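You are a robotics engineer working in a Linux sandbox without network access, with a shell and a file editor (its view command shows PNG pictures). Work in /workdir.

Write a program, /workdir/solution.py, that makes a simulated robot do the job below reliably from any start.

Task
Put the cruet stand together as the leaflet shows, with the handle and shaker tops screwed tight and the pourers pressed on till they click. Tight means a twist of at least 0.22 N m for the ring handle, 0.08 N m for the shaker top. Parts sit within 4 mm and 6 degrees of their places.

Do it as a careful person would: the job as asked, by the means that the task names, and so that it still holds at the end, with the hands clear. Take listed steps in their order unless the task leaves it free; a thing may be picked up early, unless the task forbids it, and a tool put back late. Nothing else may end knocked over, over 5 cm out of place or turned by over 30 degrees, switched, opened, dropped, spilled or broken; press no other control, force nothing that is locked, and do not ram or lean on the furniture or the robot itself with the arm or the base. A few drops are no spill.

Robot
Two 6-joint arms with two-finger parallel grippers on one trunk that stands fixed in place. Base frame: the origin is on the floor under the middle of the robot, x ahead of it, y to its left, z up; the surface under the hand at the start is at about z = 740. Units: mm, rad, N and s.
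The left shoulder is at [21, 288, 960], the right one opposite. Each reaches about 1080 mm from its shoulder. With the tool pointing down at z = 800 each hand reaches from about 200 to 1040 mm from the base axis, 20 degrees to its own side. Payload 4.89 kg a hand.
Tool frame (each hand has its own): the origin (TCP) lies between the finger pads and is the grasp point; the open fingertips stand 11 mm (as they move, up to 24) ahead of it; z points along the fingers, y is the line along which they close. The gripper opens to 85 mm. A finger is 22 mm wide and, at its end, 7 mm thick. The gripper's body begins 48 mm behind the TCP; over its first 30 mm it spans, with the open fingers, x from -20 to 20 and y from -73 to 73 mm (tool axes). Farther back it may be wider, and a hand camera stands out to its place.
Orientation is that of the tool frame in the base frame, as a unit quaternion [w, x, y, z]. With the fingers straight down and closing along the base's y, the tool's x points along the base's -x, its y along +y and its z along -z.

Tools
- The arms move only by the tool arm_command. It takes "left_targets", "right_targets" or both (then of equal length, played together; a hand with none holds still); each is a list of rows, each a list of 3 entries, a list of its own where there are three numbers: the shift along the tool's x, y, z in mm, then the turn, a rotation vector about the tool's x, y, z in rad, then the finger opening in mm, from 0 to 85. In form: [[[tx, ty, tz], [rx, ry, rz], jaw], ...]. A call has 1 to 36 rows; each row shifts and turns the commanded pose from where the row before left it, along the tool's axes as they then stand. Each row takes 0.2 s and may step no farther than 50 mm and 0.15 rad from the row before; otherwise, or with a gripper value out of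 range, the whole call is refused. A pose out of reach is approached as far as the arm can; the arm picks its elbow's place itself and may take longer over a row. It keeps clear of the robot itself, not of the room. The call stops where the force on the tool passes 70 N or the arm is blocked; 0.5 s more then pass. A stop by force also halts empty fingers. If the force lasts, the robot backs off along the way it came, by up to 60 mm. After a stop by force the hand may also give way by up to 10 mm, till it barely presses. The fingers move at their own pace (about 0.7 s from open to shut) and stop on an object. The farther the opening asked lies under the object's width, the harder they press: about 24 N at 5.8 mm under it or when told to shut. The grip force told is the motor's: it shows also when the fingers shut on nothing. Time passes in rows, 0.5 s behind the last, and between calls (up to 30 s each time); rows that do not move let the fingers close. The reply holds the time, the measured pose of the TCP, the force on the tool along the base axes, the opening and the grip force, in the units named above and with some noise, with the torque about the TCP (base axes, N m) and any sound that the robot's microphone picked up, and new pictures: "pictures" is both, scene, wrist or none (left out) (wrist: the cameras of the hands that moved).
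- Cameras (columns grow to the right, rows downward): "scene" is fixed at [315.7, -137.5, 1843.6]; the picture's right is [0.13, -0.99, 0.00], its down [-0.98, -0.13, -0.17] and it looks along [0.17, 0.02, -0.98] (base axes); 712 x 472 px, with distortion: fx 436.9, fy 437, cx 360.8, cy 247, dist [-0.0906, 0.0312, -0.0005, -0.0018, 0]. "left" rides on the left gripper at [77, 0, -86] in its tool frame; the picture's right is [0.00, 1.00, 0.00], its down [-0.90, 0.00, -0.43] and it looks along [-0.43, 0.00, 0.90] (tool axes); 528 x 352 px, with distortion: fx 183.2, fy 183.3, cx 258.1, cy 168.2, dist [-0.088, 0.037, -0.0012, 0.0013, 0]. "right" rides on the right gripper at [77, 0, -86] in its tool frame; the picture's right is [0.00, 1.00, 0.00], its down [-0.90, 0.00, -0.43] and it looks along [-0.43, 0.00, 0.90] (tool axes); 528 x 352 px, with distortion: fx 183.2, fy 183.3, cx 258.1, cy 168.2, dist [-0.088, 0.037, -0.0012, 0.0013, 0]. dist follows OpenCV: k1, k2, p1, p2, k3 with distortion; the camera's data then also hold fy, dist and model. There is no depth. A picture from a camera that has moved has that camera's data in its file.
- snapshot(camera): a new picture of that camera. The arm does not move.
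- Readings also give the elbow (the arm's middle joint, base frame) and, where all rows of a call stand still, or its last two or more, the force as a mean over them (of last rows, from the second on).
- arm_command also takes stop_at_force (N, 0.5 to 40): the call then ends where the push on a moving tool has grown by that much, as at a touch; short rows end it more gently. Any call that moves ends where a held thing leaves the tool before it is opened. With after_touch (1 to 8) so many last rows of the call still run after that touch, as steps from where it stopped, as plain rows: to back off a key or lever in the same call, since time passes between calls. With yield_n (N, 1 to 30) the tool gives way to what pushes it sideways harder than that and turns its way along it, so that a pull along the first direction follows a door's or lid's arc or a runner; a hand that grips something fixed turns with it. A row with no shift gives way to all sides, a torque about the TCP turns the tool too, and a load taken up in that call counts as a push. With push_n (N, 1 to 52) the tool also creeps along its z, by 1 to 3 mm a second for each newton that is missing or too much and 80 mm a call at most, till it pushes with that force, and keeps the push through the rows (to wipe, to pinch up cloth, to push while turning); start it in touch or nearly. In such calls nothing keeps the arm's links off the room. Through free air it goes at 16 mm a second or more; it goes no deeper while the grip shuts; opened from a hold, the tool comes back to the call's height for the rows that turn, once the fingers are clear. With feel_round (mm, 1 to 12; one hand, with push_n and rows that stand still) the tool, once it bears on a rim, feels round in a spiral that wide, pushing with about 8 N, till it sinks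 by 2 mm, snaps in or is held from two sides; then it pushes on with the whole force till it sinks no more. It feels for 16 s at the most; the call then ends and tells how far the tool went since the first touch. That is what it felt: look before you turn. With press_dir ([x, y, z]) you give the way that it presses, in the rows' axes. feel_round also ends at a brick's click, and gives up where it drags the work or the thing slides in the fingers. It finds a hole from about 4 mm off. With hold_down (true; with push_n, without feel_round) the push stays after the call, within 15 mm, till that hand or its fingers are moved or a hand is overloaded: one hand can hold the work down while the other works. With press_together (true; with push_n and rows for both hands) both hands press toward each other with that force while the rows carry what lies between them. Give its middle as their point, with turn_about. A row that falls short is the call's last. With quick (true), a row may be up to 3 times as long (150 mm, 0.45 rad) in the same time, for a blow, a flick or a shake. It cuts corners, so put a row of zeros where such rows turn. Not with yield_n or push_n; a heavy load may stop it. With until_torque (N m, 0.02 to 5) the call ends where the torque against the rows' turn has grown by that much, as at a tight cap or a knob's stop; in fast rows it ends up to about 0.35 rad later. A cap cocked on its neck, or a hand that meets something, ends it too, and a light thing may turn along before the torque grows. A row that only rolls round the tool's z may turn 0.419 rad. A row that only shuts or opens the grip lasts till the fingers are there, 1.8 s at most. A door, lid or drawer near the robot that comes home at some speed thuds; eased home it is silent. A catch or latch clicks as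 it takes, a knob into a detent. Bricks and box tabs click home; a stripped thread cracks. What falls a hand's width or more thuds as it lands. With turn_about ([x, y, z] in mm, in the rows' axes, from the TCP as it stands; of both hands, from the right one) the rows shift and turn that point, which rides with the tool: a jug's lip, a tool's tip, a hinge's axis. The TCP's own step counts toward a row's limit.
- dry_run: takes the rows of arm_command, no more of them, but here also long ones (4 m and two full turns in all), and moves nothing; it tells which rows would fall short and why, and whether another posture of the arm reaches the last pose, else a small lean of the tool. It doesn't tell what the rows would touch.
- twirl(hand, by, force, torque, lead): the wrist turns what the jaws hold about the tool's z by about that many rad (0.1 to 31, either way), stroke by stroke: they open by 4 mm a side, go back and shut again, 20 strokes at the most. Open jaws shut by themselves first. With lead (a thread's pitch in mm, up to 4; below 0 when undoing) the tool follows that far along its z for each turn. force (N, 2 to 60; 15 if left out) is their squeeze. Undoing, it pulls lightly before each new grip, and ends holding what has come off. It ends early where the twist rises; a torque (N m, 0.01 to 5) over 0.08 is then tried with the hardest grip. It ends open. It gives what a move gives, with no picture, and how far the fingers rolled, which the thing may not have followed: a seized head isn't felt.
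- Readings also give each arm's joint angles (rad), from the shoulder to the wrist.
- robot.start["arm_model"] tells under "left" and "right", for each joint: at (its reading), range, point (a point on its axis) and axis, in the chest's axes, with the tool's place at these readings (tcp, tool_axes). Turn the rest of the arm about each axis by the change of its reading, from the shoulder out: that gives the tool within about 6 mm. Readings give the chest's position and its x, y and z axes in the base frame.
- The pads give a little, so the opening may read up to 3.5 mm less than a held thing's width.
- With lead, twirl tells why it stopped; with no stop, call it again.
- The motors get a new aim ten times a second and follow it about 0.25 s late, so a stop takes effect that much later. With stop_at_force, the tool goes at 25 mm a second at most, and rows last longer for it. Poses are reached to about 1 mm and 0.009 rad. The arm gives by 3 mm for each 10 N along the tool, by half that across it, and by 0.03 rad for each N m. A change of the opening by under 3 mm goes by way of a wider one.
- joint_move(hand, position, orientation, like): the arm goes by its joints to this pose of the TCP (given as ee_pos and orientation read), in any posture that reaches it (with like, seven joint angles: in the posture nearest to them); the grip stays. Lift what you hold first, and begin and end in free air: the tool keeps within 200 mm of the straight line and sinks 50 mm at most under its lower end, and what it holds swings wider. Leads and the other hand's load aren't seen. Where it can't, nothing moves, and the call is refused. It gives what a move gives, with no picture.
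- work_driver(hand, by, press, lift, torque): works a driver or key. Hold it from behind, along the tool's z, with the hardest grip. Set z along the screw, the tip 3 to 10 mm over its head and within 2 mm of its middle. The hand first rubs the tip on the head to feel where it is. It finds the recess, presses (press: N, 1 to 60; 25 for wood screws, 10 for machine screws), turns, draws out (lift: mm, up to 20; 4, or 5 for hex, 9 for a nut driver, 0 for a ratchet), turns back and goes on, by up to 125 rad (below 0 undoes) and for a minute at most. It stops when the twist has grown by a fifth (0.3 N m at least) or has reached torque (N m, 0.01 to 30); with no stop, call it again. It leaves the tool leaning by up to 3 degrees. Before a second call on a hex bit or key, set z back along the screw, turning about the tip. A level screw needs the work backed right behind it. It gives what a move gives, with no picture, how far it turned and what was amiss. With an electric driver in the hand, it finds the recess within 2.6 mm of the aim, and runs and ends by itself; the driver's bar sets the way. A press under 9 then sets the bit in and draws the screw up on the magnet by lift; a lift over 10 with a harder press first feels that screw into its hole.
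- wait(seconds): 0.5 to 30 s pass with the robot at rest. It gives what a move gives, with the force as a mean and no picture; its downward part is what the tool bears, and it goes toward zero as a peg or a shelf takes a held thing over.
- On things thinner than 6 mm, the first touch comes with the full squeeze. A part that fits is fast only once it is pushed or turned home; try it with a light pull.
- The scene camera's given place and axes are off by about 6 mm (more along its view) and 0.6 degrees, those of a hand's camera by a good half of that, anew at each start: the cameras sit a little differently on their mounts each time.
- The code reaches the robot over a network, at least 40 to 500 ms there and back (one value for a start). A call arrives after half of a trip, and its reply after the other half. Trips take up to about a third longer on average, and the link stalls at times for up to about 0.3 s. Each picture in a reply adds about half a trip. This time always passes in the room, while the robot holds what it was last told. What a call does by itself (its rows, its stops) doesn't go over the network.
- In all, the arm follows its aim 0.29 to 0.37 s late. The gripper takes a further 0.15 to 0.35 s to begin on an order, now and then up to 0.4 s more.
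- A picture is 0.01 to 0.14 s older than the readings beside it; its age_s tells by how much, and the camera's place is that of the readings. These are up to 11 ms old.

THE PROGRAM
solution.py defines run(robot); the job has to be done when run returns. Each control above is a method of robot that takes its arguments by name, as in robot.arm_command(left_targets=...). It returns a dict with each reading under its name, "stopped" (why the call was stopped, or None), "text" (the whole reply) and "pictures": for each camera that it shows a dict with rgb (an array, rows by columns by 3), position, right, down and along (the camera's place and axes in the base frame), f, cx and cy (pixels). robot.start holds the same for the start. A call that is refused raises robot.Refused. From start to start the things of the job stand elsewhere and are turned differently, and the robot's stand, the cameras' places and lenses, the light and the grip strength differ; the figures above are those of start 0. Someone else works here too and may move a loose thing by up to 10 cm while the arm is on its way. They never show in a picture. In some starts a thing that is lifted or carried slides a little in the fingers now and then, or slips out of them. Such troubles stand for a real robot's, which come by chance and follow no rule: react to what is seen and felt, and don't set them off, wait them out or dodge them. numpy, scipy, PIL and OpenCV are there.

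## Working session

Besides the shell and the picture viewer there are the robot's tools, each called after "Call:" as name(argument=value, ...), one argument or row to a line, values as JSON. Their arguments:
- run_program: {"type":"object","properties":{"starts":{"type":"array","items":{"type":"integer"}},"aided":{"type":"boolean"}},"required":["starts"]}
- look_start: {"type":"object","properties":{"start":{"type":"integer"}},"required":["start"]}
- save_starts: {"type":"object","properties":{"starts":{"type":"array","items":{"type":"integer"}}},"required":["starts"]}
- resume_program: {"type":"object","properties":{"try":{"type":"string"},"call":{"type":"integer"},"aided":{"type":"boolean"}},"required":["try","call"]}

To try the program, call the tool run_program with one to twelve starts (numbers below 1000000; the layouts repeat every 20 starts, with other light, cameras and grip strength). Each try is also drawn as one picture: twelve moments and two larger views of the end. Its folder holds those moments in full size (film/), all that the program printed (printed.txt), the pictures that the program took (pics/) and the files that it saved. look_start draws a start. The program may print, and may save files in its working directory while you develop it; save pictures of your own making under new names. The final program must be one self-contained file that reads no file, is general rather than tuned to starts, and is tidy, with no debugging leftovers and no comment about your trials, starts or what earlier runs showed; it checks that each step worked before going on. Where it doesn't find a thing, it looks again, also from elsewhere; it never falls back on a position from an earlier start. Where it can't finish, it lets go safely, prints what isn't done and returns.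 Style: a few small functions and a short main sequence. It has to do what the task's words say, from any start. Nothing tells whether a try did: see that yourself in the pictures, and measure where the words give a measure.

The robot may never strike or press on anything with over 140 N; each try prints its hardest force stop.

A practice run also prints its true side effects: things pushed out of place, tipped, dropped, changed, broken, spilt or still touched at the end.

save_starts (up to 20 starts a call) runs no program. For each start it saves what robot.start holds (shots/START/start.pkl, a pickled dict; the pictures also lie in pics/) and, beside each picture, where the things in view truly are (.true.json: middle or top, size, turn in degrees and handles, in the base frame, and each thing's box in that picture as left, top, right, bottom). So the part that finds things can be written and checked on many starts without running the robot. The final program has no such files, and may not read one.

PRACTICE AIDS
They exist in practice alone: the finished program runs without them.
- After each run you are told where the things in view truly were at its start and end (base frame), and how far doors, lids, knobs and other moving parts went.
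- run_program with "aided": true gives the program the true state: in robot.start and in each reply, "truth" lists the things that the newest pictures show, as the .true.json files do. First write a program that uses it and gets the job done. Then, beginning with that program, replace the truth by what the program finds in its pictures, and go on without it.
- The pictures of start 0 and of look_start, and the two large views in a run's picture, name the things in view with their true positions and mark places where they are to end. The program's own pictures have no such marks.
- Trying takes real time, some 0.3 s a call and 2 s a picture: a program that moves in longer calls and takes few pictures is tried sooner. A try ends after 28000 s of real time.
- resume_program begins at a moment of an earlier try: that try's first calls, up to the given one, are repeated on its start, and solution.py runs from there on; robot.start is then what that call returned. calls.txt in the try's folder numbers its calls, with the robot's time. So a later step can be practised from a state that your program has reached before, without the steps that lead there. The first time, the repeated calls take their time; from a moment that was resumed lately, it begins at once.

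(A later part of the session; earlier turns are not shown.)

Call:
run_program(
  starts=[220,221,222,224,226,229,230,231,233,235,237,238],
  aided=true,
)

```text
start 220: the program ran to its end; ended at 606 s after 206 calls; force stops 0; side effects: none; picture: runs/027_start220/film.png
truly, at the start (base frame, mm): marble cruet base middle [609.0, -6.0, 816.0], turned -90.0 degrees; ring gallery middle [603.0, 288.0, 754.0], turned 177.0 degrees; wooden stem middle [771.0, 168.0, 791.0], turned -90.0 degrees; cork coaster middle [483.0, 11.0, 744.0], turned 8.0 degrees; green oil cruet middle [891.0, -265.0, 791.0], turned -26.0 degrees; cork coaster middle [492.0, 158.0, 744.0], turned 7.0 degrees; red vinegar cruet middle [577.0, -169.0, 800.0], turned -161.0 degrees; white salt shaker middle [848.0, -379.0, 775.0], turned -67.0 degrees; black pepper shaker middle [748.0, -89.0, 757.0], turned -179.0 degrees; yellow mustard pot middle [430.0, -390.0, 767.0], turned -39.0 degrees; blue pot liner middle [473.0, -142.0, 772.0], turned -89.0 degrees; yellow pot lid middle [679.0, -156.0, 763.0], turned -118.0 degrees; ring handle middle [780.0, -22.0, 768.0], turned 148.0 degrees; green pourer middle [710.0, -76.0, 760.0], turned -115.0 degrees; red pourer middle [566.0, -408.0, 760.0], turned 43.0 degrees; shaker top middle [531.0, -249.0, 756.0], turned -17.0 degrees
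truly, at the end (base frame, mm): marble cruet base middle [586.0, 11.0, 816.0], turned -85.0 degrees; ring gallery middle [584.0, 11.0, 793.0], turned -85.0 degrees; wooden stem middle [610.0, 13.0, 840.0], turned -101.0 degrees; cork coaster middle [615.0, -38.0, 764.0], turned -47.0 degrees; green oil cruet middle [891.0, -265.0, 791.0], turned -26.0 degrees; cork coaster middle [605.0, 65.0, 764.0], turned -32.0 degrees; red vinegar cruet middle [577.0, -169.0, 800.0], turned -161.0 degrees; white salt shaker middle [848.0, -379.0, 775.0], turned -67.0 degrees; black pepper shaker middle [748.0, -89.0, 757.0], turned -179.0 degrees; yellow mustard pot middle [430.0, -390.0, 767.0], turned -39.0 degrees; blue pot liner middle [473.0, -142.0, 772.0], turned -89.0 degrees; yellow pot lid middle [679.0, -156.0, 763.0], turned -118.0 degrees; ring handle middle [610.0, 13.0, 911.0], turned 96.0 degrees; green pourer middle [710.0, -76.0, 760.0], turned -115.0 degrees; red pourer middle [566.0, -408.0, 760.0], turned 43.0 degrees; shaker top middle [531.0, -249.0, 756.0], turned -17.0 degrees
[206] real 1284 s, cpu 163 s, 207 calls

start 221: the program ran to its end; ended at 719 s after 244 calls; force stops 0; side effects: none; picture: runs/027_start221/film.png
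truly, at the start (base frame, mm): marble cruet base middle [657.0, 113.0, 816.0], turned 167.0 degrees; ring gallery middle [576.0, 485.0, 754.0], turned 84.0 degrees; wooden stem middle [733.0, 298.0, 791.0], turned -87.0 degrees; cork coaster middle [560.0, 278.0, 753.0], turned -85.0 degrees; green oil cruet middle [393.0, -184.0, 791.0], turned 108.0 degrees; cork coaster middle [342.0, 170.0, 744.0], turned 105.0 degrees; red vinegar cruet middle [626.0, -24.0, 800.0], turned -116.0 degrees; white salt shaker middle [669.0, -108.0, 784.0], turned 44.0 degrees; black pepper shaker middle [367.0, -55.0, 775.0], turned 124.0 degrees; yellow mustard pot middle [585.0, -133.0, 776.0], turned -71.0 degrees; blue pot liner middle [447.0, 132.0, 772.0], turned 101.0 degrees; yellow pot lid middle [704.0, -271.0, 759.0], turned 39.0 degrees; ring handle middle [504.0, 190.0, 768.0], turned 167.0 degrees; green pourer middle [862.0, -184.0, 760.0], turned 16.0 degrees; red pourer middle [722.0, -118.0, 769.0], turned -161.0 degrees; shaker top middle [451.0, 63.0, 747.0], turned 64.0 degrees
truly, at the end (base frame, mm): marble cruet base middle [657.0, 113.0, 816.0], turned 167.0 degrees; ring gallery middle [657.0, 114.0, 793.0], turned 167.0 degrees; wooden stem middle [651.0, 90.0, 840.0], turned -100.0 degrees; cork coaster middle [702.0, 78.0, 764.0], turned -82.0 degrees; green oil cruet middle [393.0, -184.0, 791.0], turned 108.0 degrees; cork coaster middle [600.0, 101.0, 764.0], turned 62.0 degrees; red vinegar cruet middle [626.0, -24.0, 800.0], turned -116.0 degrees; white salt shaker middle [669.0, -108.0, 784.0], turned 44.0 degrees; black pepper shaker middle [367.0, -55.0, 775.0], turned 124.0 degrees; yellow mustard pot middle [585.0, -133.0, 776.0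], turned -71.0 degrees; blue pot liner middle [447.0, 132.0, 772.0], turned 101.0 degrees; yellow pot lid middle [704.0, -271.0, 759.0], turned 39.0 degrees; ring handle middle [651.0, 89.0, 911.0], turned -19.0 degrees; green pourer middle [862.0, -184.0, 760.0], turned 16.0 degrees; red pourer middle [722.0, -118.0, 769.0], turned -161.0 degrees; shaker top middle [451.0, 63.0, 747.0], turned 64.0 degrees
[157] PUSHED mode 1
[244] real 1374 s, cpu 157 s, 245 calls

start 222: the program ran to its end; ended at 779 s after 273 calls; force stops 0; side effects: none; picture: runs/027_start222/film.png
truly, at the start (base frame, mm): marble cruet base middle [586.0, 50.0, 816.0], turned -90.0 degrees; ring gallery middle [576.0, 423.0, 753.0], turned -141.0 degrees; wooden stem middle [722.0, 214.0, 791.0], turned -91.0 degrees; cork coaster middle [420.0, 54.0, 744.0], turned 128.0 degrees; green oil cruet middle [539.0, -303.0, 800.0], turned 3.0 degrees; cork coaster middle [636.0, 228.0, 753.0], turned -102.0 degrees; red vinegar cruet middle [644.0, -234.0, 800.0], turned -180.0 degrees; white salt shaker middle [723.0, -65.0, 778.0], turned 156.0 degrees; black pepper shaker middle [387.0, -127.0, 775.0], turned -85.0 degrees; yellow mustard pot middle [374.0, -37.0, 767.0], turned -155.0 degrees; blue pot liner middle [712.0, -23.0, 772.0], turned -175.0 degrees; yellow pot lid middle [737.0, 69.0, 754.0], turned -29.0 degrees; ring handle middle [403.0, 214.0, 768.0], turned 36.0 degrees; green pourer middle [428.0, -266.0, 760.0], turned -133.0 degrees; red pourer middle [561.0, -162.0, 769.0], turned 95.0 degrees; shaker top middle [888.0, -279.0, 747.0], turned -34.0 degrees
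truly, at the end (base frame, mm): marble cruet base middle [586.0, 49.0, 816.0], turned -87.0 degrees; ring gallery middle [585.0, 49.0, 793.0], turned -87.0 degrees; wooden stem middle [611.0, 50.0, 840.0], turned -103.0 degrees; cork coaster middle [613.0, -1.0, 764.0], turned 131.0 degrees; green oil cruet middle [539.0, -303.0, 800.0], turned 3.0 degrees; cork coaster middle [608.0, 102.0, 764.0], turned -114.0 degrees; red vinegar cruet middle [644.0, -234.0, 800.0], turned -180.0 degrees; white salt shaker middle [723.0, -65.0, 778.0], turned 156.0 degrees; black pepper shaker middle [387.0, -127.0, 775.0], turned -85.0 degrees; yellow mustard pot middle [374.0, -37.0, 767.0], turned -155.0 degrees; blue pot liner middle [712.0, -23.0, 772.0], turned -175.0 degrees; yellow pot lid middle [737.0, 69.0, 754.0], turned -29.0 degrees; ring handle middle [611.0, 51.0, 911.0], turned -93.0 degrees; green pourer middle [428.0, -266.0, 760.0], turned -133.0 degrees; red pourer middle [561.0, -162.0, 769.0], turned 95.0 degrees; shaker top middle [888.0, -279.0, 747.0], turned -34.0 degrees
[159] PUSHED mode 1
[165] Laying the ring handle on a free spot.
[273] real 1436 s, cpu 163 s, 274 calls

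start 224: the program ran to its end; ended at 723 s after 215 calls; force stops 0; side effects: none; picture: runs/027_start224/film.png
truly, at the start (base frame, mm): marble cruet base middle [625.0, 5.0, 816.0], turned -95.0 degrees; ring gallery middle [532.0, 315.0, 754.0], turned 165.0 degrees; wooden stem middle [731.0, 189.0, 791.0], turned -84.0 degrees; cork coaster middle [756.0, 33.0, 744.0], turned 82.0 degrees; green oil cruet middle [831.0, -451.0, 791.0], turned 140.0 degrees; cork coaster middle [684.0, 376.0, 753.0], turned -176.0 degrees; red vinegar cruet middle [879.0, -318.0, 763.0], turned 94.0 degrees; white salt shaker middle [444.0, -108.0, 775.0], turned -134.0 degrees; black pepper shaker middle [413.0, -266.0, 775.0], turned -117.0 degrees; yellow mustard pot middle [767.0, -76.0, 767.0], turned 130.0 degrees; blue pot liner middle [665.0, -353.0, 781.0], turned 137.0 degrees; yellow pot lid middle [502.0, -428.0, 754.0], turned 166.0 degrees; ring handle middle [416.0, 76.0, 768.0], turned 22.0 degrees; green pourer middle [554.0, -197.0, 769.0], turned 43.0 degrees; red pourer middle [774.0, -211.0, 769.0], turned -105.0 degrees; shaker top middle [360.0, -127.0, 747.0], turned 165.0 degrees
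truly, at the end (base frame, mm): marble cruet base middle [628.0, 5.0, 816.0], turned -96.0 degrees; ring gallery middle [626.0, 5.0, 793.0], turned -96.0 degrees; wooden stem middle [653.0, 3.0, 840.0], turned -103.0 degrees; cork coaster middle [647.0, -50.0, 764.0], turned 45.0 degrees; green oil cruet middle [831.0, -451.0, 791.0], turned 140.0 degrees; cork coaster middle [658.0, 55.0, 764.0], turned 117.0 degrees; red vinegar cruet middle [879.0, -318.0, 763.0], turned 94.0 degrees; white salt shaker middle [444.0, -108.0, 775.0], turned -134.0 degrees; black pepper shaker middle [413.0, -266.0, 775.0], turned -117.0 degrees; yellow mustard pot middle [767.0, -76.0, 767.0], turned 130.0 degrees; blue pot liner middle [665.0, -353.0, 781.0], turned 137.0 degrees; yellow pot lid middle [502.0, -428.0, 754.0], turned 166.0 degrees; ring handle middle [652.0, 3.0, 911.0], turned -96.0 degrees; green pourer middle [554.0, -197.0, 769.0], turned 43.0 degrees; red pourer middle [774.0, -211.0, 769.0], turned -105.0 degrees; shaker top middle [360.0, -127.0, 747.0], turned 165.0 degrees
[58] The left coaster has slid in the fingers.
[215] real 1374 s, cpu 151 s, 216 calls

start 226: the program ran to its end; ended at 1869 s after 712 calls; force stops 0; side effects: none; picture: runs/027_start226/film.png
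truly, at the start (base frame, mm): marble cruet base middle [738.0, 90.0, 816.0], turned -178.0 degrees; ring gallery middle [751.0, 386.0, 754.0], turned -88.0 degrees; wooden stem middle [824.0, 211.0, 791.0], turned -93.0 degrees; cork coaster middle [550.0, 24.0, 744.0], turned 176.0 degrees; green oil cruet middle [963.0, -218.0, 791.0], turned 146.0 degrees; cork coaster middle [557.0, 125.0, 744.0], turned 163.0 degrees; red vinegar cruet middle [453.0, -213.0, 791.0], turned -165.0 degrees; white salt shaker middle [727.0, -137.0, 784.0], turned 54.0 degrees; black pepper shaker middle [667.0, -277.0, 784.0], turned -102.0 degrees; yellow mustard pot middle [801.0, -162.0, 776.0], turned -23.0 degrees; blue pot liner middle [459.0, -47.0, 772.0], turned -76.0 degrees; yellow pot lid middle [681.0, -31.0, 754.0], turned 106.0 degrees; ring handle middle [462.0, 148.0, 768.0], turned 121.0 degrees; green pourer middle [742.0, -34.0, 760.0], turned -113.0 degrees; red pourer middle [642.0, -172.0, 769.0], turned 77.0 degrees; shaker top middle [476.0, -303.0, 747.0], turned -149.0 degrees
truly, at the end (base frame, mm): marble cruet base middle [738.0, 90.0, 816.0], turned -178.0 degrees; ring gallery middle [738.0, 92.0, 793.0], turned -177.0 degrees; wooden stem middle [739.0, 65.0, 840.0], turned -106.0 degrees; cork coaster middle [687.0, 64.0, 764.0], turned 164.0 degrees; green oil cruet middle [963.0, -218.0, 791.0], turned 146.0 degrees; cork coaster middle [791.0, 68.0, 765.0], turned 150.0 degrees; red vinegar cruet middle [453.0, -213.0, 791.0], turned -165.0 degrees; white salt shaker middle [727.0, -137.0, 784.0], turned 54.0 degrees; black pepper shaker middle [667.0, -277.0, 784.0], turned -102.0 degrees; yellow mustard pot middle [801.0, -162.0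, 776.0], turned -23.0 degrees; blue pot liner middle [459.0, -47.0, 772.0], turned -76.0 degrees; yellow pot lid middle [681.0, -31.0, 754.0], turned 106.0 degrees; ring handle middle [512.0, 92.0, 748.0], turned -117.0 degrees; green pourer middle [742.0, -34.0, 760.0], turned -113.0 degrees; red pourer middle [642.0, -172.0, 769.0], turned 77.0 degrees; shaker top middle [476.0, -303.0, 747.0], turned -149.0 degrees
[154] PUSHED mode 2
[160] Laying the ring handle on a free spot.
[184] Laying the ring handle on a free spot.
[207] Laying the ring handle on a free spot.
[229] Laying the ring handle on a free spot.
[251] Laying the ring handle on a free spot.
[275] Laying the ring handle on a free spot.
[299] Laying the ring handle on a free spot.
[322] Laying the ring handle on a free spot.
[344] Laying the ring handle on a free spot.
[366] Laying the ring handle on a free spot.
[387] Laying the ring handle on a free spot.
[408] Laying the ring handle on a free spot.
[431] Laying the ring handle on a free spot.
[454] Laying the ring handle on a free spot.
[475] Laying the ring handle on a free spot.
[500] Laying the ring handle on a free spot.
[523] Laying the ring handle on a free spot.
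[548] Laying the ring handle on a free spot.
[572] Laying the ring handle on a free spot.
[594] Laying the ring handle on a free spot.
[617] Laying the ring handle on a free spot.
[640] Laying the ring handle on a free spot.
[661] Laying the ring handle on a free spot.
[684] Laying the ring handle on a free spot.
[708] Giving up: the ring handle could not be put in place. Not done: ring handle
[712] real 2407 s, cpu 319 s, 713 calls

start 229: the program ran to its end; ended at 820 s after 275 calls; force stops 0; side effects: none; picture: runs/027_start229/film.png
truly, at the start (base frame, mm): marble cruet base middle [504.0, -5.0, 816.0], turned -86.0 degrees; ring gallery middle [534.0, 401.0, 754.0], turned 35.0 degrees; wooden stem middle [723.0, 223.0, 791.0], turned -88.0 degrees; cork coaster middle [381.0, 190.0, 744.0], turned -30.0 degrees; green oil cruet middle [705.0, -140.0, 800.0], turned 103.0 degrees; cork coaster middle [689.0, -24.0, 744.0], turned 37.0 degrees; red vinegar cruet middle [827.0, -277.0, 764.0], turned 88.0 degrees; white salt shaker middle [708.0, -406.0, 775.0], turned 8.0 degrees; black pepper shaker middle [438.0, -221.0, 775.0], turned 59.0 degrees; yellow mustard pot middle [633.0, -239.0, 776.0], turned 101.0 degrees; blue pot liner middle [426.0, -159.0, 756.0], turned -91.0 degrees; yellow pot lid middle [393.0, -325.0, 754.0], turned 174.0 degrees; ring handle middle [679.0, 106.0, 768.0], turned -55.0 degrees; green pourer middle [527.0, -248.0, 769.0], turned -157.0 degrees; red pourer middle [578.0, -331.0, 769.0], turned -33.0 degrees; shaker top middle [554.0, -424.0, 747.0], turned 113.0 degrees
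truly, at the end (base frame, mm): marble cruet base middle [504.0, -5.0, 816.0], turned -86.0 degrees; ring gallery middle [502.0, -5.0, 793.0], turned -86.0 degrees; wooden stem middle [529.0, -4.0, 840.0], turned -113.0 degrees; cork coaster middle [524.0, 48.0, 764.0], turned -26.0 degrees; green oil cruet middle [705.0, -140.0, 800.0], turned 103.0 degrees; cork coaster middle [532.0, -56.0, 764.0], turned 71.0 degrees; red vinegar cruet middle [827.0, -277.0, 764.0], turned 88.0 degrees; white salt shaker middle [708.0, -406.0, 775.0], turned 8.0 degrees; black pepper shaker middle [438.0, -221.0, 775.0], turned 59.0 degrees; yellow mustard pot middle [633.0, -239.0, 776.0], turned 101.0 degrees; blue pot liner middle [426.0, -159.0, 756.0], turned -91.0 degrees; yellow pot lid middle [393.0, -325.0, 754.0], turned 174.0 degrees; ring handle middle [528.0, -3.0, 911.0], turned 75.0 degrees; green pourer middle [527.0, -248.0, 769.0], turned -157.0 degrees; red pourer middle [578.0, -331.0, 769.0], turned -33.0 degrees; shaker top middle [554.0, -424.0, 747.0], turned 113.0 degrees
[51] The left coaster is not where it was seen; looking for it.
[175] PUSHED mode 1
[181] Laying the ring handle on a free spot.
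[220] The ring handle has slid in the fingers.
[275] real 1542 s, cpu 191 s, 276 calls

start 230: the program ran to its end; ended at 1446 s after 434 calls; force stops 0; side effects: none; picture: runs/027_start230/film.png
truly, at the start (base frame, mm): marble cruet base middle [736.0, 150.0, 816.0], turned -90.0 degrees; ring gallery middle [784.0, 448.0, 754.0], turned -21.0 degrees; wooden stem middle [865.0, 340.0, 791.0], turned -87.0 degrees; cork coaster middle [853.0, 282.0, 749.0], turned 61.0 degrees; green oil cruet middle [555.0, -46.0, 791.0], turned -97.0 degrees; cork coaster middle [610.0, 393.0, 751.0], turned 115.0 degrees; red vinegar cruet middle [885.0, -11.0, 800.0], turned -166.0 degrees; white salt shaker middle [541.0, -176.0, 775.0], turned -65.0 degrees; black pepper shaker middle [755.0, -72.0, 784.0], turned -178.0 degrees; yellow mustard pot middle [929.0, -126.0, 771.0], turned 177.0 degrees; blue pot liner middle [642.0, -311.0, 772.0], turned -146.0 degrees; yellow pot lid middle [864.0, 77.0, 754.0], turned 36.0 degrees; ring handle middle [851.0, 170.0, 768.0], turned 118.0 degrees; green pourer middle [572.0, 181.0, 760.0], turned -150.0 degrees; red pourer middle [635.0, 212.0, 760.0], turned 179.0 degrees; shaker top middle [626.0, -247.0, 747.0], turned 77.0 degrees
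truly, at the end (base frame, mm): marble cruet base middle [736.0, 150.0, 816.0], turned -90.0 degrees; ring gallery middle [784.0, 448.0, 754.0], turned -21.0 degrees; wooden stem middle [865.0, 340.0, 791.0], turned -87.0 degrees; cork coaster middle [459.0, 116.0, 744.0], turned 122.0 degrees; green oil cruet middle [555.0, -46.0, 791.0], turned -97.0 degrees; cork coaster middle [760.0, 202.0, 764.0], turned 71.0 degrees; red vinegar cruet middle [885.0, -11.0, 800.0], turned -166.0 degrees; white salt shaker middle [541.0, -176.0, 775.0], turned -65.0 degrees; black pepper shaker middle [755.0, -72.0, 784.0], turned -178.0 degrees; yellow mustard pot middle [929.0, -126.0, 771.0], turned 177.0 degrees; blue pot liner middle [642.0, -311.0, 772.0], turned -146.0 degrees; yellow pot lid middle [499.0, 76.0, 754.0], turned 111.0 degrees; ring handle middle [480.0, 275.0, 768.0], turned 150.0 degrees; green pourer middle [572.0, 181.0, 760.0], turned -150.0 degrees; red pourer middle [635.0, 212.0, 760.0], turned 179.0 degrees; shaker top middle [626.0, -247.0, 747.0], turned 77.0 degrees
[41] Standing the left coaster on a free spot.
[88] Standing the right coaster on a free spot.
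[112] The right coaster is not where it was seen; looking for it.
[149] The right coaster is not where it was seen; looking for it.
[155] Standing the lid on a free spot.
[174] Standing the ring handle on a free spot.
[193] Trouble: no hand can get at the right coaster.
[212] The right coaster is not where it was seen; looking for it.
[249] Trouble: the right coaster is not to be found.
[263] Trouble: no hand can get at the right coaster.
[311] The right coaster is not where it was seen; looking for it.
[348] Trouble: the right coaster is not to be found.
[389] Trouble: the right coaster is not to be found.
[430] Trouble: the right coaster is not to be found.
[430] Giving up: the right coaster is not to be found. Not done: right coaster, gallery, stem, ring handle
[434] real 2016 s, cpu 400 s, 435 calls

start 231: the program ran to its end; ended at 1878 s after 694 calls; force stops 0; side effects: none; picture: runs/027_start231/film.png
truly, at the start (base frame, mm): marble cruet base middle [596.0, 143.0, 816.0], turned -93.0 degrees; ring gallery middle [560.0, 515.0, 754.0], turned 25.0 degrees; wooden stem middle [729.0, 324.0, 791.0], turned -88.0 degrees; cork coaster middle [585.0, 304.0, 753.0], turned -103.0 degrees; green oil cruet middle [811.0, -217.0, 791.0], turned 59.0 degrees; cork coaster middle [733.0, 214.0, 744.0], turned -39.0 degrees; red vinegar cruet middle [440.0, -264.0, 791.0], turned -41.0 degrees; white salt shaker middle [710.0, -105.0, 784.0], turned 75.0 degrees; black pepper shaker middle [419.0, -128.0, 775.0], turned 123.0 degrees; yellow mustard pot middle [642.0, -5.0, 776.0], turned -166.0 degrees; blue pot liner middle [624.0, -75.0, 781.0], turned -138.0 degrees; yellow pot lid middle [673.0, -266.0, 754.0], turned -85.0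 degrees; ring handle middle [434.0, 239.0, 768.0], turned 37.0 degrees; green pourer middle [401.0, -22.0, 760.0], turned 142.0 degrees; red pourer middle [509.0, -29.0, 769.0], turned -96.0 degrees; shaker top middle [705.0, -182.0, 756.0], turned -28.0 degrees
truly, at the end (base frame, mm): marble cruet base middle [596.0, 143.0, 816.0], turned -93.0 degrees; ring gallery middle [594.0, 143.0, 793.0], turned -93.0 degrees; wooden stem middle [620.0, 141.0, 840.0], turned -106.0 degrees; cork coaster middle [624.0, 193.0, 764.0], turned -107.0 degrees; green oil cruet middle [811.0, -217.0, 791.0], turned 59.0 degrees; cork coaster middle [617.0, 90.0, 764.0], turned -102.0 degrees; red vinegar cruet middle [440.0, -264.0, 791.0], turned -41.0 degrees; white salt shaker middle [710.0, -105.0, 784.0], turned 75.0 degrees; black pepper shaker middle [419.0, -128.0, 775.0], turned 123.0 degrees; yellow mustard pot middle [642.0, -5.0, 776.0], turned -166.0 degrees; blue pot liner middle [624.0, -75.0, 781.0], turned -138.0 degrees; yellow pot lid middle [673.0, -266.0, 754.0], turned -85.0 degrees; ring handle middle [421.0, 216.0, 748.0], turned -108.0 degrees; green pourer middle [401.0, -22.0, 760.0], turned 142.0 degrees; red pourer middle [509.0, -29.0, 769.0], turned -96.0 degrees; shaker top middle [705.0, -182.0, 756.0], turned -28.0 degrees
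[152] PUSHED mode 2
[158] Laying the ring handle on a free spot.
[180] Laying the ring handle on a free spot.
[202] Laying the ring handle on a free spot.
[226] Laying the ring handle on a free spot.
[249] Laying the ring handle on a free spot.
[269] Laying the ring handle on a free spot.
[292] Laying the ring handle on a free spot.
[314] Laying the ring handle on a free spot.
[336] Laying the ring handle on a free spot.
[360] Laying the ring handle on a free spot.
[382] Laying the ring handle on a free spot.
[404] Laying the ring handle on a free spot.
[426] Laying the ring handle on a free spot.
[447] Laying the ring handle on a free spot.
[471] Laying the ring handle on a free spot.
[493] Laying the ring handle on a free spot.
[514] Laying the ring handle on a free spot.
[537] Laying the ring handle on a free spot.
[558] Laying the ring handle on a free spot.
[579] Laying the ring handle on a free spot.
[600] Laying the ring handle on a free spot.
[621] Laying the ring handle on a free spot.
[645] Laying the ring handle on a free spot.
[666] Laying the ring handle on a free spot.
[690] Giving up: the ring handle could not be put in place. Not done: ring handle
[694] real 2393 s, cpu 293 s, 695 calls

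start 233: the program ran to its end; ended at 1802 s after 689 calls; force stops 0; side effects: none; picture: runs/027_start233/film.png
truly, at the start (base frame, mm): marble cruet base middle [732.0, 121.0, 816.0], turned -9.0 degrees; ring gallery middle [682.0, 513.0, 754.0], turned 30.0 degrees; wooden stem middle [787.0, 349.0, 791.0], turned -74.0 degrees; cork coaster middle [687.0, 347.0, 753.0], turned 158.0 degrees; green oil cruet middle [670.0, -352.0, 791.0], turned 57.0 degrees; cork coaster middle [507.0, 142.0, 744.0], turned -16.0 degrees; red vinegar cruet middle [678.0, -10.0, 791.0], turned -149.0 degrees; white salt shaker middle [532.0, -294.0, 775.0], turned 116.0 degrees; black pepper shaker middle [873.0, -280.0, 775.0], turned -172.0 degrees; yellow mustard pot middle [804.0, -39.0, 776.0], turned 14.0 degrees; blue pot liner middle [462.0, -65.0, 772.0], turned 39.0 degrees; yellow pot lid middle [938.0, -162.0, 754.0], turned -133.0 degrees; ring handle middle [579.0, 67.0, 768.0], turned -13.0 degrees; green pourer middle [521.0, 3.0, 760.0], turned 36.0 degrees; red pourer middle [720.0, -86.0, 769.0], turned -15.0 degrees; shaker top middle [512.0, -226.0, 747.0], turned -15.0 degrees
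truly, at the end (base frame, mm): marble cruet base middle [732.0, 121.0, 816.0], turned -9.0 degrees; ring gallery middle [732.0, 119.0, 793.0], turned -8.0 degrees; wooden stem middle [736.0, 146.0, 840.0], turned -99.0 degrees; cork coaster middle [684.0, 153.0, 764.0], turned 179.0 degrees; green oil cruet middle [670.0, -352.0, 791.0], turned 57.0 degrees; cork coaster middle [787.0, 137.0, 764.0], turned 21.0 degrees; red vinegar cruet middle [678.0, -10.0, 791.0], turned -149.0 degrees; white salt shaker middle [532.0, -294.0, 775.0], turned 116.0 degrees; black pepper shaker middle [873.0, -280.0, 775.0], turned -172.0 degrees; yellow mustard pot middle [804.0, -39.0, 776.0], turned 14.0 degrees; blue pot liner middle [462.0, -65.0, 772.0], turned 39.0 degrees; yellow pot lid middle [938.0, -162.0, 754.0], turned -133.0 degrees; ring handle middle [511.0, 144.0, 748.0], turned 74.0 degrees; green pourer middle [521.0, 3.0, 760.0], turned 36.0 degrees; red pourer middle [720.0, -86.0, 769.0], turned -15.0 degrees; shaker top middle [512.0, -226.0, 747.0], turned -15.0 degrees
[154] PUSHED mode 2
[160] Laying the ring handle on a free spot.
[184] Laying the ring handle on a free spot.
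[207] Laying the ring handle on a free spot.
[228] Laying the ring handle on a free spot.
[249] Laying the ring handle on a free spot.
[272] Laying the ring handle on a free spot.
[293] Laying the ring handle on a free spot.
[315] Laying the ring handle on a free spot.
[337] Laying the ring handle on a free spot.
[358] Laying the ring handle on a free spot.
[378] Laying the ring handle on a free spot.
[400] Laying the ring handle on a free spot.
[423] Laying the ring handle on a free spot.
[445] Laying the ring handle on a free spot.
[468] Laying the ring handle on a free spot.
[490] Laying the ring handle on a free spot.
[513] Laying the ring handle on a free spot.
[535] Laying the ring handle on a free spot.
[555] Laying the ring handle on a free spot.
[576] Laying the ring handle on a free spot.
[598] Laying the ring handle on a free spot.
[620] Laying the ring handle on a free spot.
[643] Laying the ring handle on a free spot.
[665] Laying the ring handle on a free spot.
[685] Giving up: the ring handle could not be put in place. Not done: ring handle
[689] real 2325 s, cpu 303 s, 690 calls

start 235: the program ran to its end; ended at 727 s after 257 calls; force stops 0; side effects: none; picture: runs/027_start235/film.png
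truly, at the start (base frame, mm): marble cruet base middle [447.0, 101.0, 816.0], turned -99.0 degrees; ring gallery middle [553.0, 425.0, 754.0], turned 36.0 degrees; wooden stem middle [706.0, 286.0, 791.0], turned -85.0 degrees; cork coaster middle [616.0, 250.0, 753.0], turned -156.0 degrees; green oil cruet middle [664.0, -207.0, 800.0], turned 73.0 degrees; cork coaster middle [447.0, 272.0, 750.0], turned 94.0 degrees; red vinegar cruet middle [400.0, -111.0, 791.0], turned -162.0 degrees; white salt shaker middle [832.0, -227.0, 775.0], turned 86.0 degrees; black pepper shaker middle [609.0, 131.0, 775.0], turned 75.0 degrees; yellow mustard pot middle [730.0, 49.0, 767.0], turned 46.0 degrees; blue pot liner middle [663.0, 37.0, 772.0], turned 80.0 degrees; yellow pot lid middle [600.0, 12.0, 754.0], turned 179.0 degrees; ring handle middle [684.0, 140.0, 768.0], turned 14.0 degrees; green pourer middle [653.0, -324.0, 760.0], turned -60.0 degrees; red pourer middle [572.0, 73.0, 760.0], turned 84.0 degrees; shaker top middle [733.0, -137.0, 756.0], turned 79.0 degrees
truly, at the end (base frame, mm): marble cruet base middle [448.0, 101.0, 816.0], turned -99.0 degrees; ring gallery middle [446.0, 101.0, 793.0], turned -99.0 degrees; wooden stem middle [472.0, 97.0, 840.0], turned -108.0 degrees; cork coaster middle [479.0, 148.0, 764.0], turned 150.0 degrees; green oil cruet middle [664.0, -207.0, 800.0], turned 73.0 degrees; cork coaster middle [463.0, 45.0, 764.0], turned 86.0 degrees; red vinegar cruet middle [400.0, -111.0, 791.0], turned -162.0 degrees; white salt shaker middle [832.0, -227.0, 775.0], turned 86.0 degrees; black pepper shaker middle [609.0, 131.0, 775.0], turned 75.0 degrees; yellow mustard pot middle [730.0, 49.0, 767.0], turned 46.0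 degrees; blue pot liner middle [663.0, 37.0, 772.0], turned 80.0 degrees; yellow pot lid middle [600.0, 12.0, 754.0], turned 179.0 degrees; ring handle middle [472.0, 97.0, 911.0], turned 83.0 degrees; green pourer middle [653.0, -324.0, 760.0], turned -60.0 degrees; red pourer middle [572.0, 73.0, 760.0], turned 84.0 degrees; shaker top middle [733.0, -137.0, 756.0], turned 79.0 degrees
[67] Standing the right coaster on a free spot.
[165] Trouble: the left hand was stopped: stopped in row 2 (left hand): the held thing left the tool; the commanded pose is now the measured one.
[257] real 1434 s, cpu 164 s, 258 calls

start 237: the program ran to its end; ended at 623 s after 229 calls; force stops 0; side effects: none; picture: runs/027_start237/film.png
truly, at the start (base frame, mm): marble cruet base middle [643.0, -2.0, 816.0], turned -101.0 degrees; ring gallery middle [775.0, 317.0, 754.0], turned 175.0 degrees; wooden stem middle [766.0, 170.0, 791.0], turned -90.0 degrees; cork coaster middle [697.0, 165.0, 753.0], turned -123.0 degrees; green oil cruet middle [756.0, -431.0, 791.0], turned 7.0 degrees; cork coaster middle [781.0, 56.0, 744.0], turned 25.0 degrees; red vinegar cruet middle [883.0, -242.0, 763.0], turned 110.0 degrees; white salt shaker middle [594.0, -470.0, 775.0], turned -81.0 degrees; black pepper shaker middle [508.0, -78.0, 775.0], turned -72.0 degrees; yellow mustard pot middle [890.0, -286.0, 767.0], turned 162.0 degrees; blue pot liner middle [789.0, -18.0, 772.0], turned 32.0 degrees; yellow pot lid middle [625.0, -244.0, 763.0], turned -20.0 degrees; ring handle middle [569.0, 261.0, 777.0], turned 92.0 degrees; green pourer middle [408.0, -68.0, 760.0], turned -153.0 degrees; red pourer middle [473.0, -382.0, 760.0], turned -38.0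 degrees; shaker top middle [791.0, -78.0, 747.0], turned -77.0 degrees
truly, at the end (base frame, mm): marble cruet base middle [644.0, -2.0, 816.0], turned -101.0 degrees; ring gallery middle [642.0, -2.0, 793.0], turned -101.0 degrees; wooden stem middle [668.0, -7.0, 840.0], turned -101.0 degrees; cork coaster middle [677.0, 45.0, 764.0], turned -179.0 degrees; green oil cruet middle [756.0, -431.0, 791.0], turned 7.0 degrees; cork coaster middle [657.0, -58.0, 764.0], turned -2.0 degrees; red vinegar cruet middle [883.0, -242.0, 763.0], turned 110.0 degrees; white salt shaker middle [594.0, -470.0, 775.0], turned -81.0 degrees; black pepper shaker middle [508.0, -78.0, 775.0], turned -72.0 degrees; yellow mustard pot middle [890.0, -286.0, 767.0], turned 162.0 degrees; blue pot liner middle [789.0, -18.0, 772.0], turned 32.0 degrees; yellow pot lid middle [625.0, -244.0, 763.0], turned -20.0 degrees; ring handle middle [668.0, -7.0, 911.0], turned 81.0 degrees; green pourer middle [408.0, -68.0, 760.0], turned -153.0 degrees; red pourer middle [473.0, -382.0, 760.0], turned -38.0 degrees; shaker top middle [791.0, -78.0, 747.0], turned -77.0 degrees
[229] real 1375 s, cpu 175 s, 230 calls

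start 238: the program ran to its end; ended at 830 s after 262 calls; force stops 0; side effects: none; picture: runs/027_start238/film.png
truly, at the start (base frame, mm): marble cruet base middle [754.0, 150.0, 816.0], turned -91.0 degrees; ring gallery middle [709.0, 589.0, 752.0], turned 148.0 degrees; wooden stem middle [865.0, 390.0, 791.0], turned -80.0 degrees; cork coaster middle [601.0, 87.0, 744.0], turned 78.0 degrees; green oil cruet middle [904.0, -171.0, 800.0], turned -176.0 degrees; cork coaster middle [880.0, 190.0, 744.0], turned 158.0 degrees; red vinegar cruet middle [866.0, -95.0, 800.0], turned -90.0 degrees; white salt shaker middle [862.0, 86.0, 775.0], turned 155.0 degrees; black pepper shaker middle [761.0, -63.0, 784.0], turned -170.0 degrees; yellow mustard pot middle [871.0, -259.0, 767.0], turned -143.0 degrees; blue pot liner middle [628.0, 199.0, 772.0], turned -121.0 degrees; yellow pot lid middle [797.0, -258.0, 754.0], turned 168.0 degrees; ring handle middle [589.0, 286.0, 748.0], turned -39.0 degrees; green pourer middle [460.0, 76.0, 760.0], turned 147.0 degrees; red pourer middle [568.0, -299.0, 760.0], turned 132.0 degrees; shaker top middle [764.0, -127.0, 756.0], turned -65.0 degrees
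truly, at the end (base frame, mm): marble cruet base middle [712.0, 201.0, 816.0], turned -84.0 degrees; ring gallery middle [710.0, 200.0, 793.0], turned -84.0 degrees; wooden stem middle [737.0, 204.0, 840.0], turned -88.0 degrees; cork coaster middle [730.0, 256.0, 764.0], turned 54.0 degrees; green oil cruet middle [904.0, -171.0, 800.0], turned -176.0 degrees; cork coaster middle [741.0, 152.0, 764.0], turned 136.0 degrees; red vinegar cruet middle [866.0, -95.0, 800.0], turned -90.0 degrees; white salt shaker middle [862.0, 86.0, 775.0], turned 155.0 degrees; black pepper shaker middle [761.0, -63.0, 784.0], turned -170.0 degrees; yellow mustard pot middle [871.0, -259.0, 767.0], turned -143.0 degrees; blue pot liner middle [628.0, 199.0, 772.0], turned -121.0 degrees; yellow pot lid middle [797.0, -258.0, 754.0], turned 168.0 degrees; ring handle middle [736.0, 204.0, 911.0], turned 91.0 degrees; green pourer middle [460.0, 76.0, 760.0], turned 147.0 degrees; red pourer middle [568.0, -299.0, 760.0], turned 132.0 degrees; shaker top middle [764.0, -127.0, 756.0], turned -65.0 degrees
[61] The left coaster is not where it was seen; looking for it.
[262] real 1527 s, cpu 208 s, 263 calls
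```

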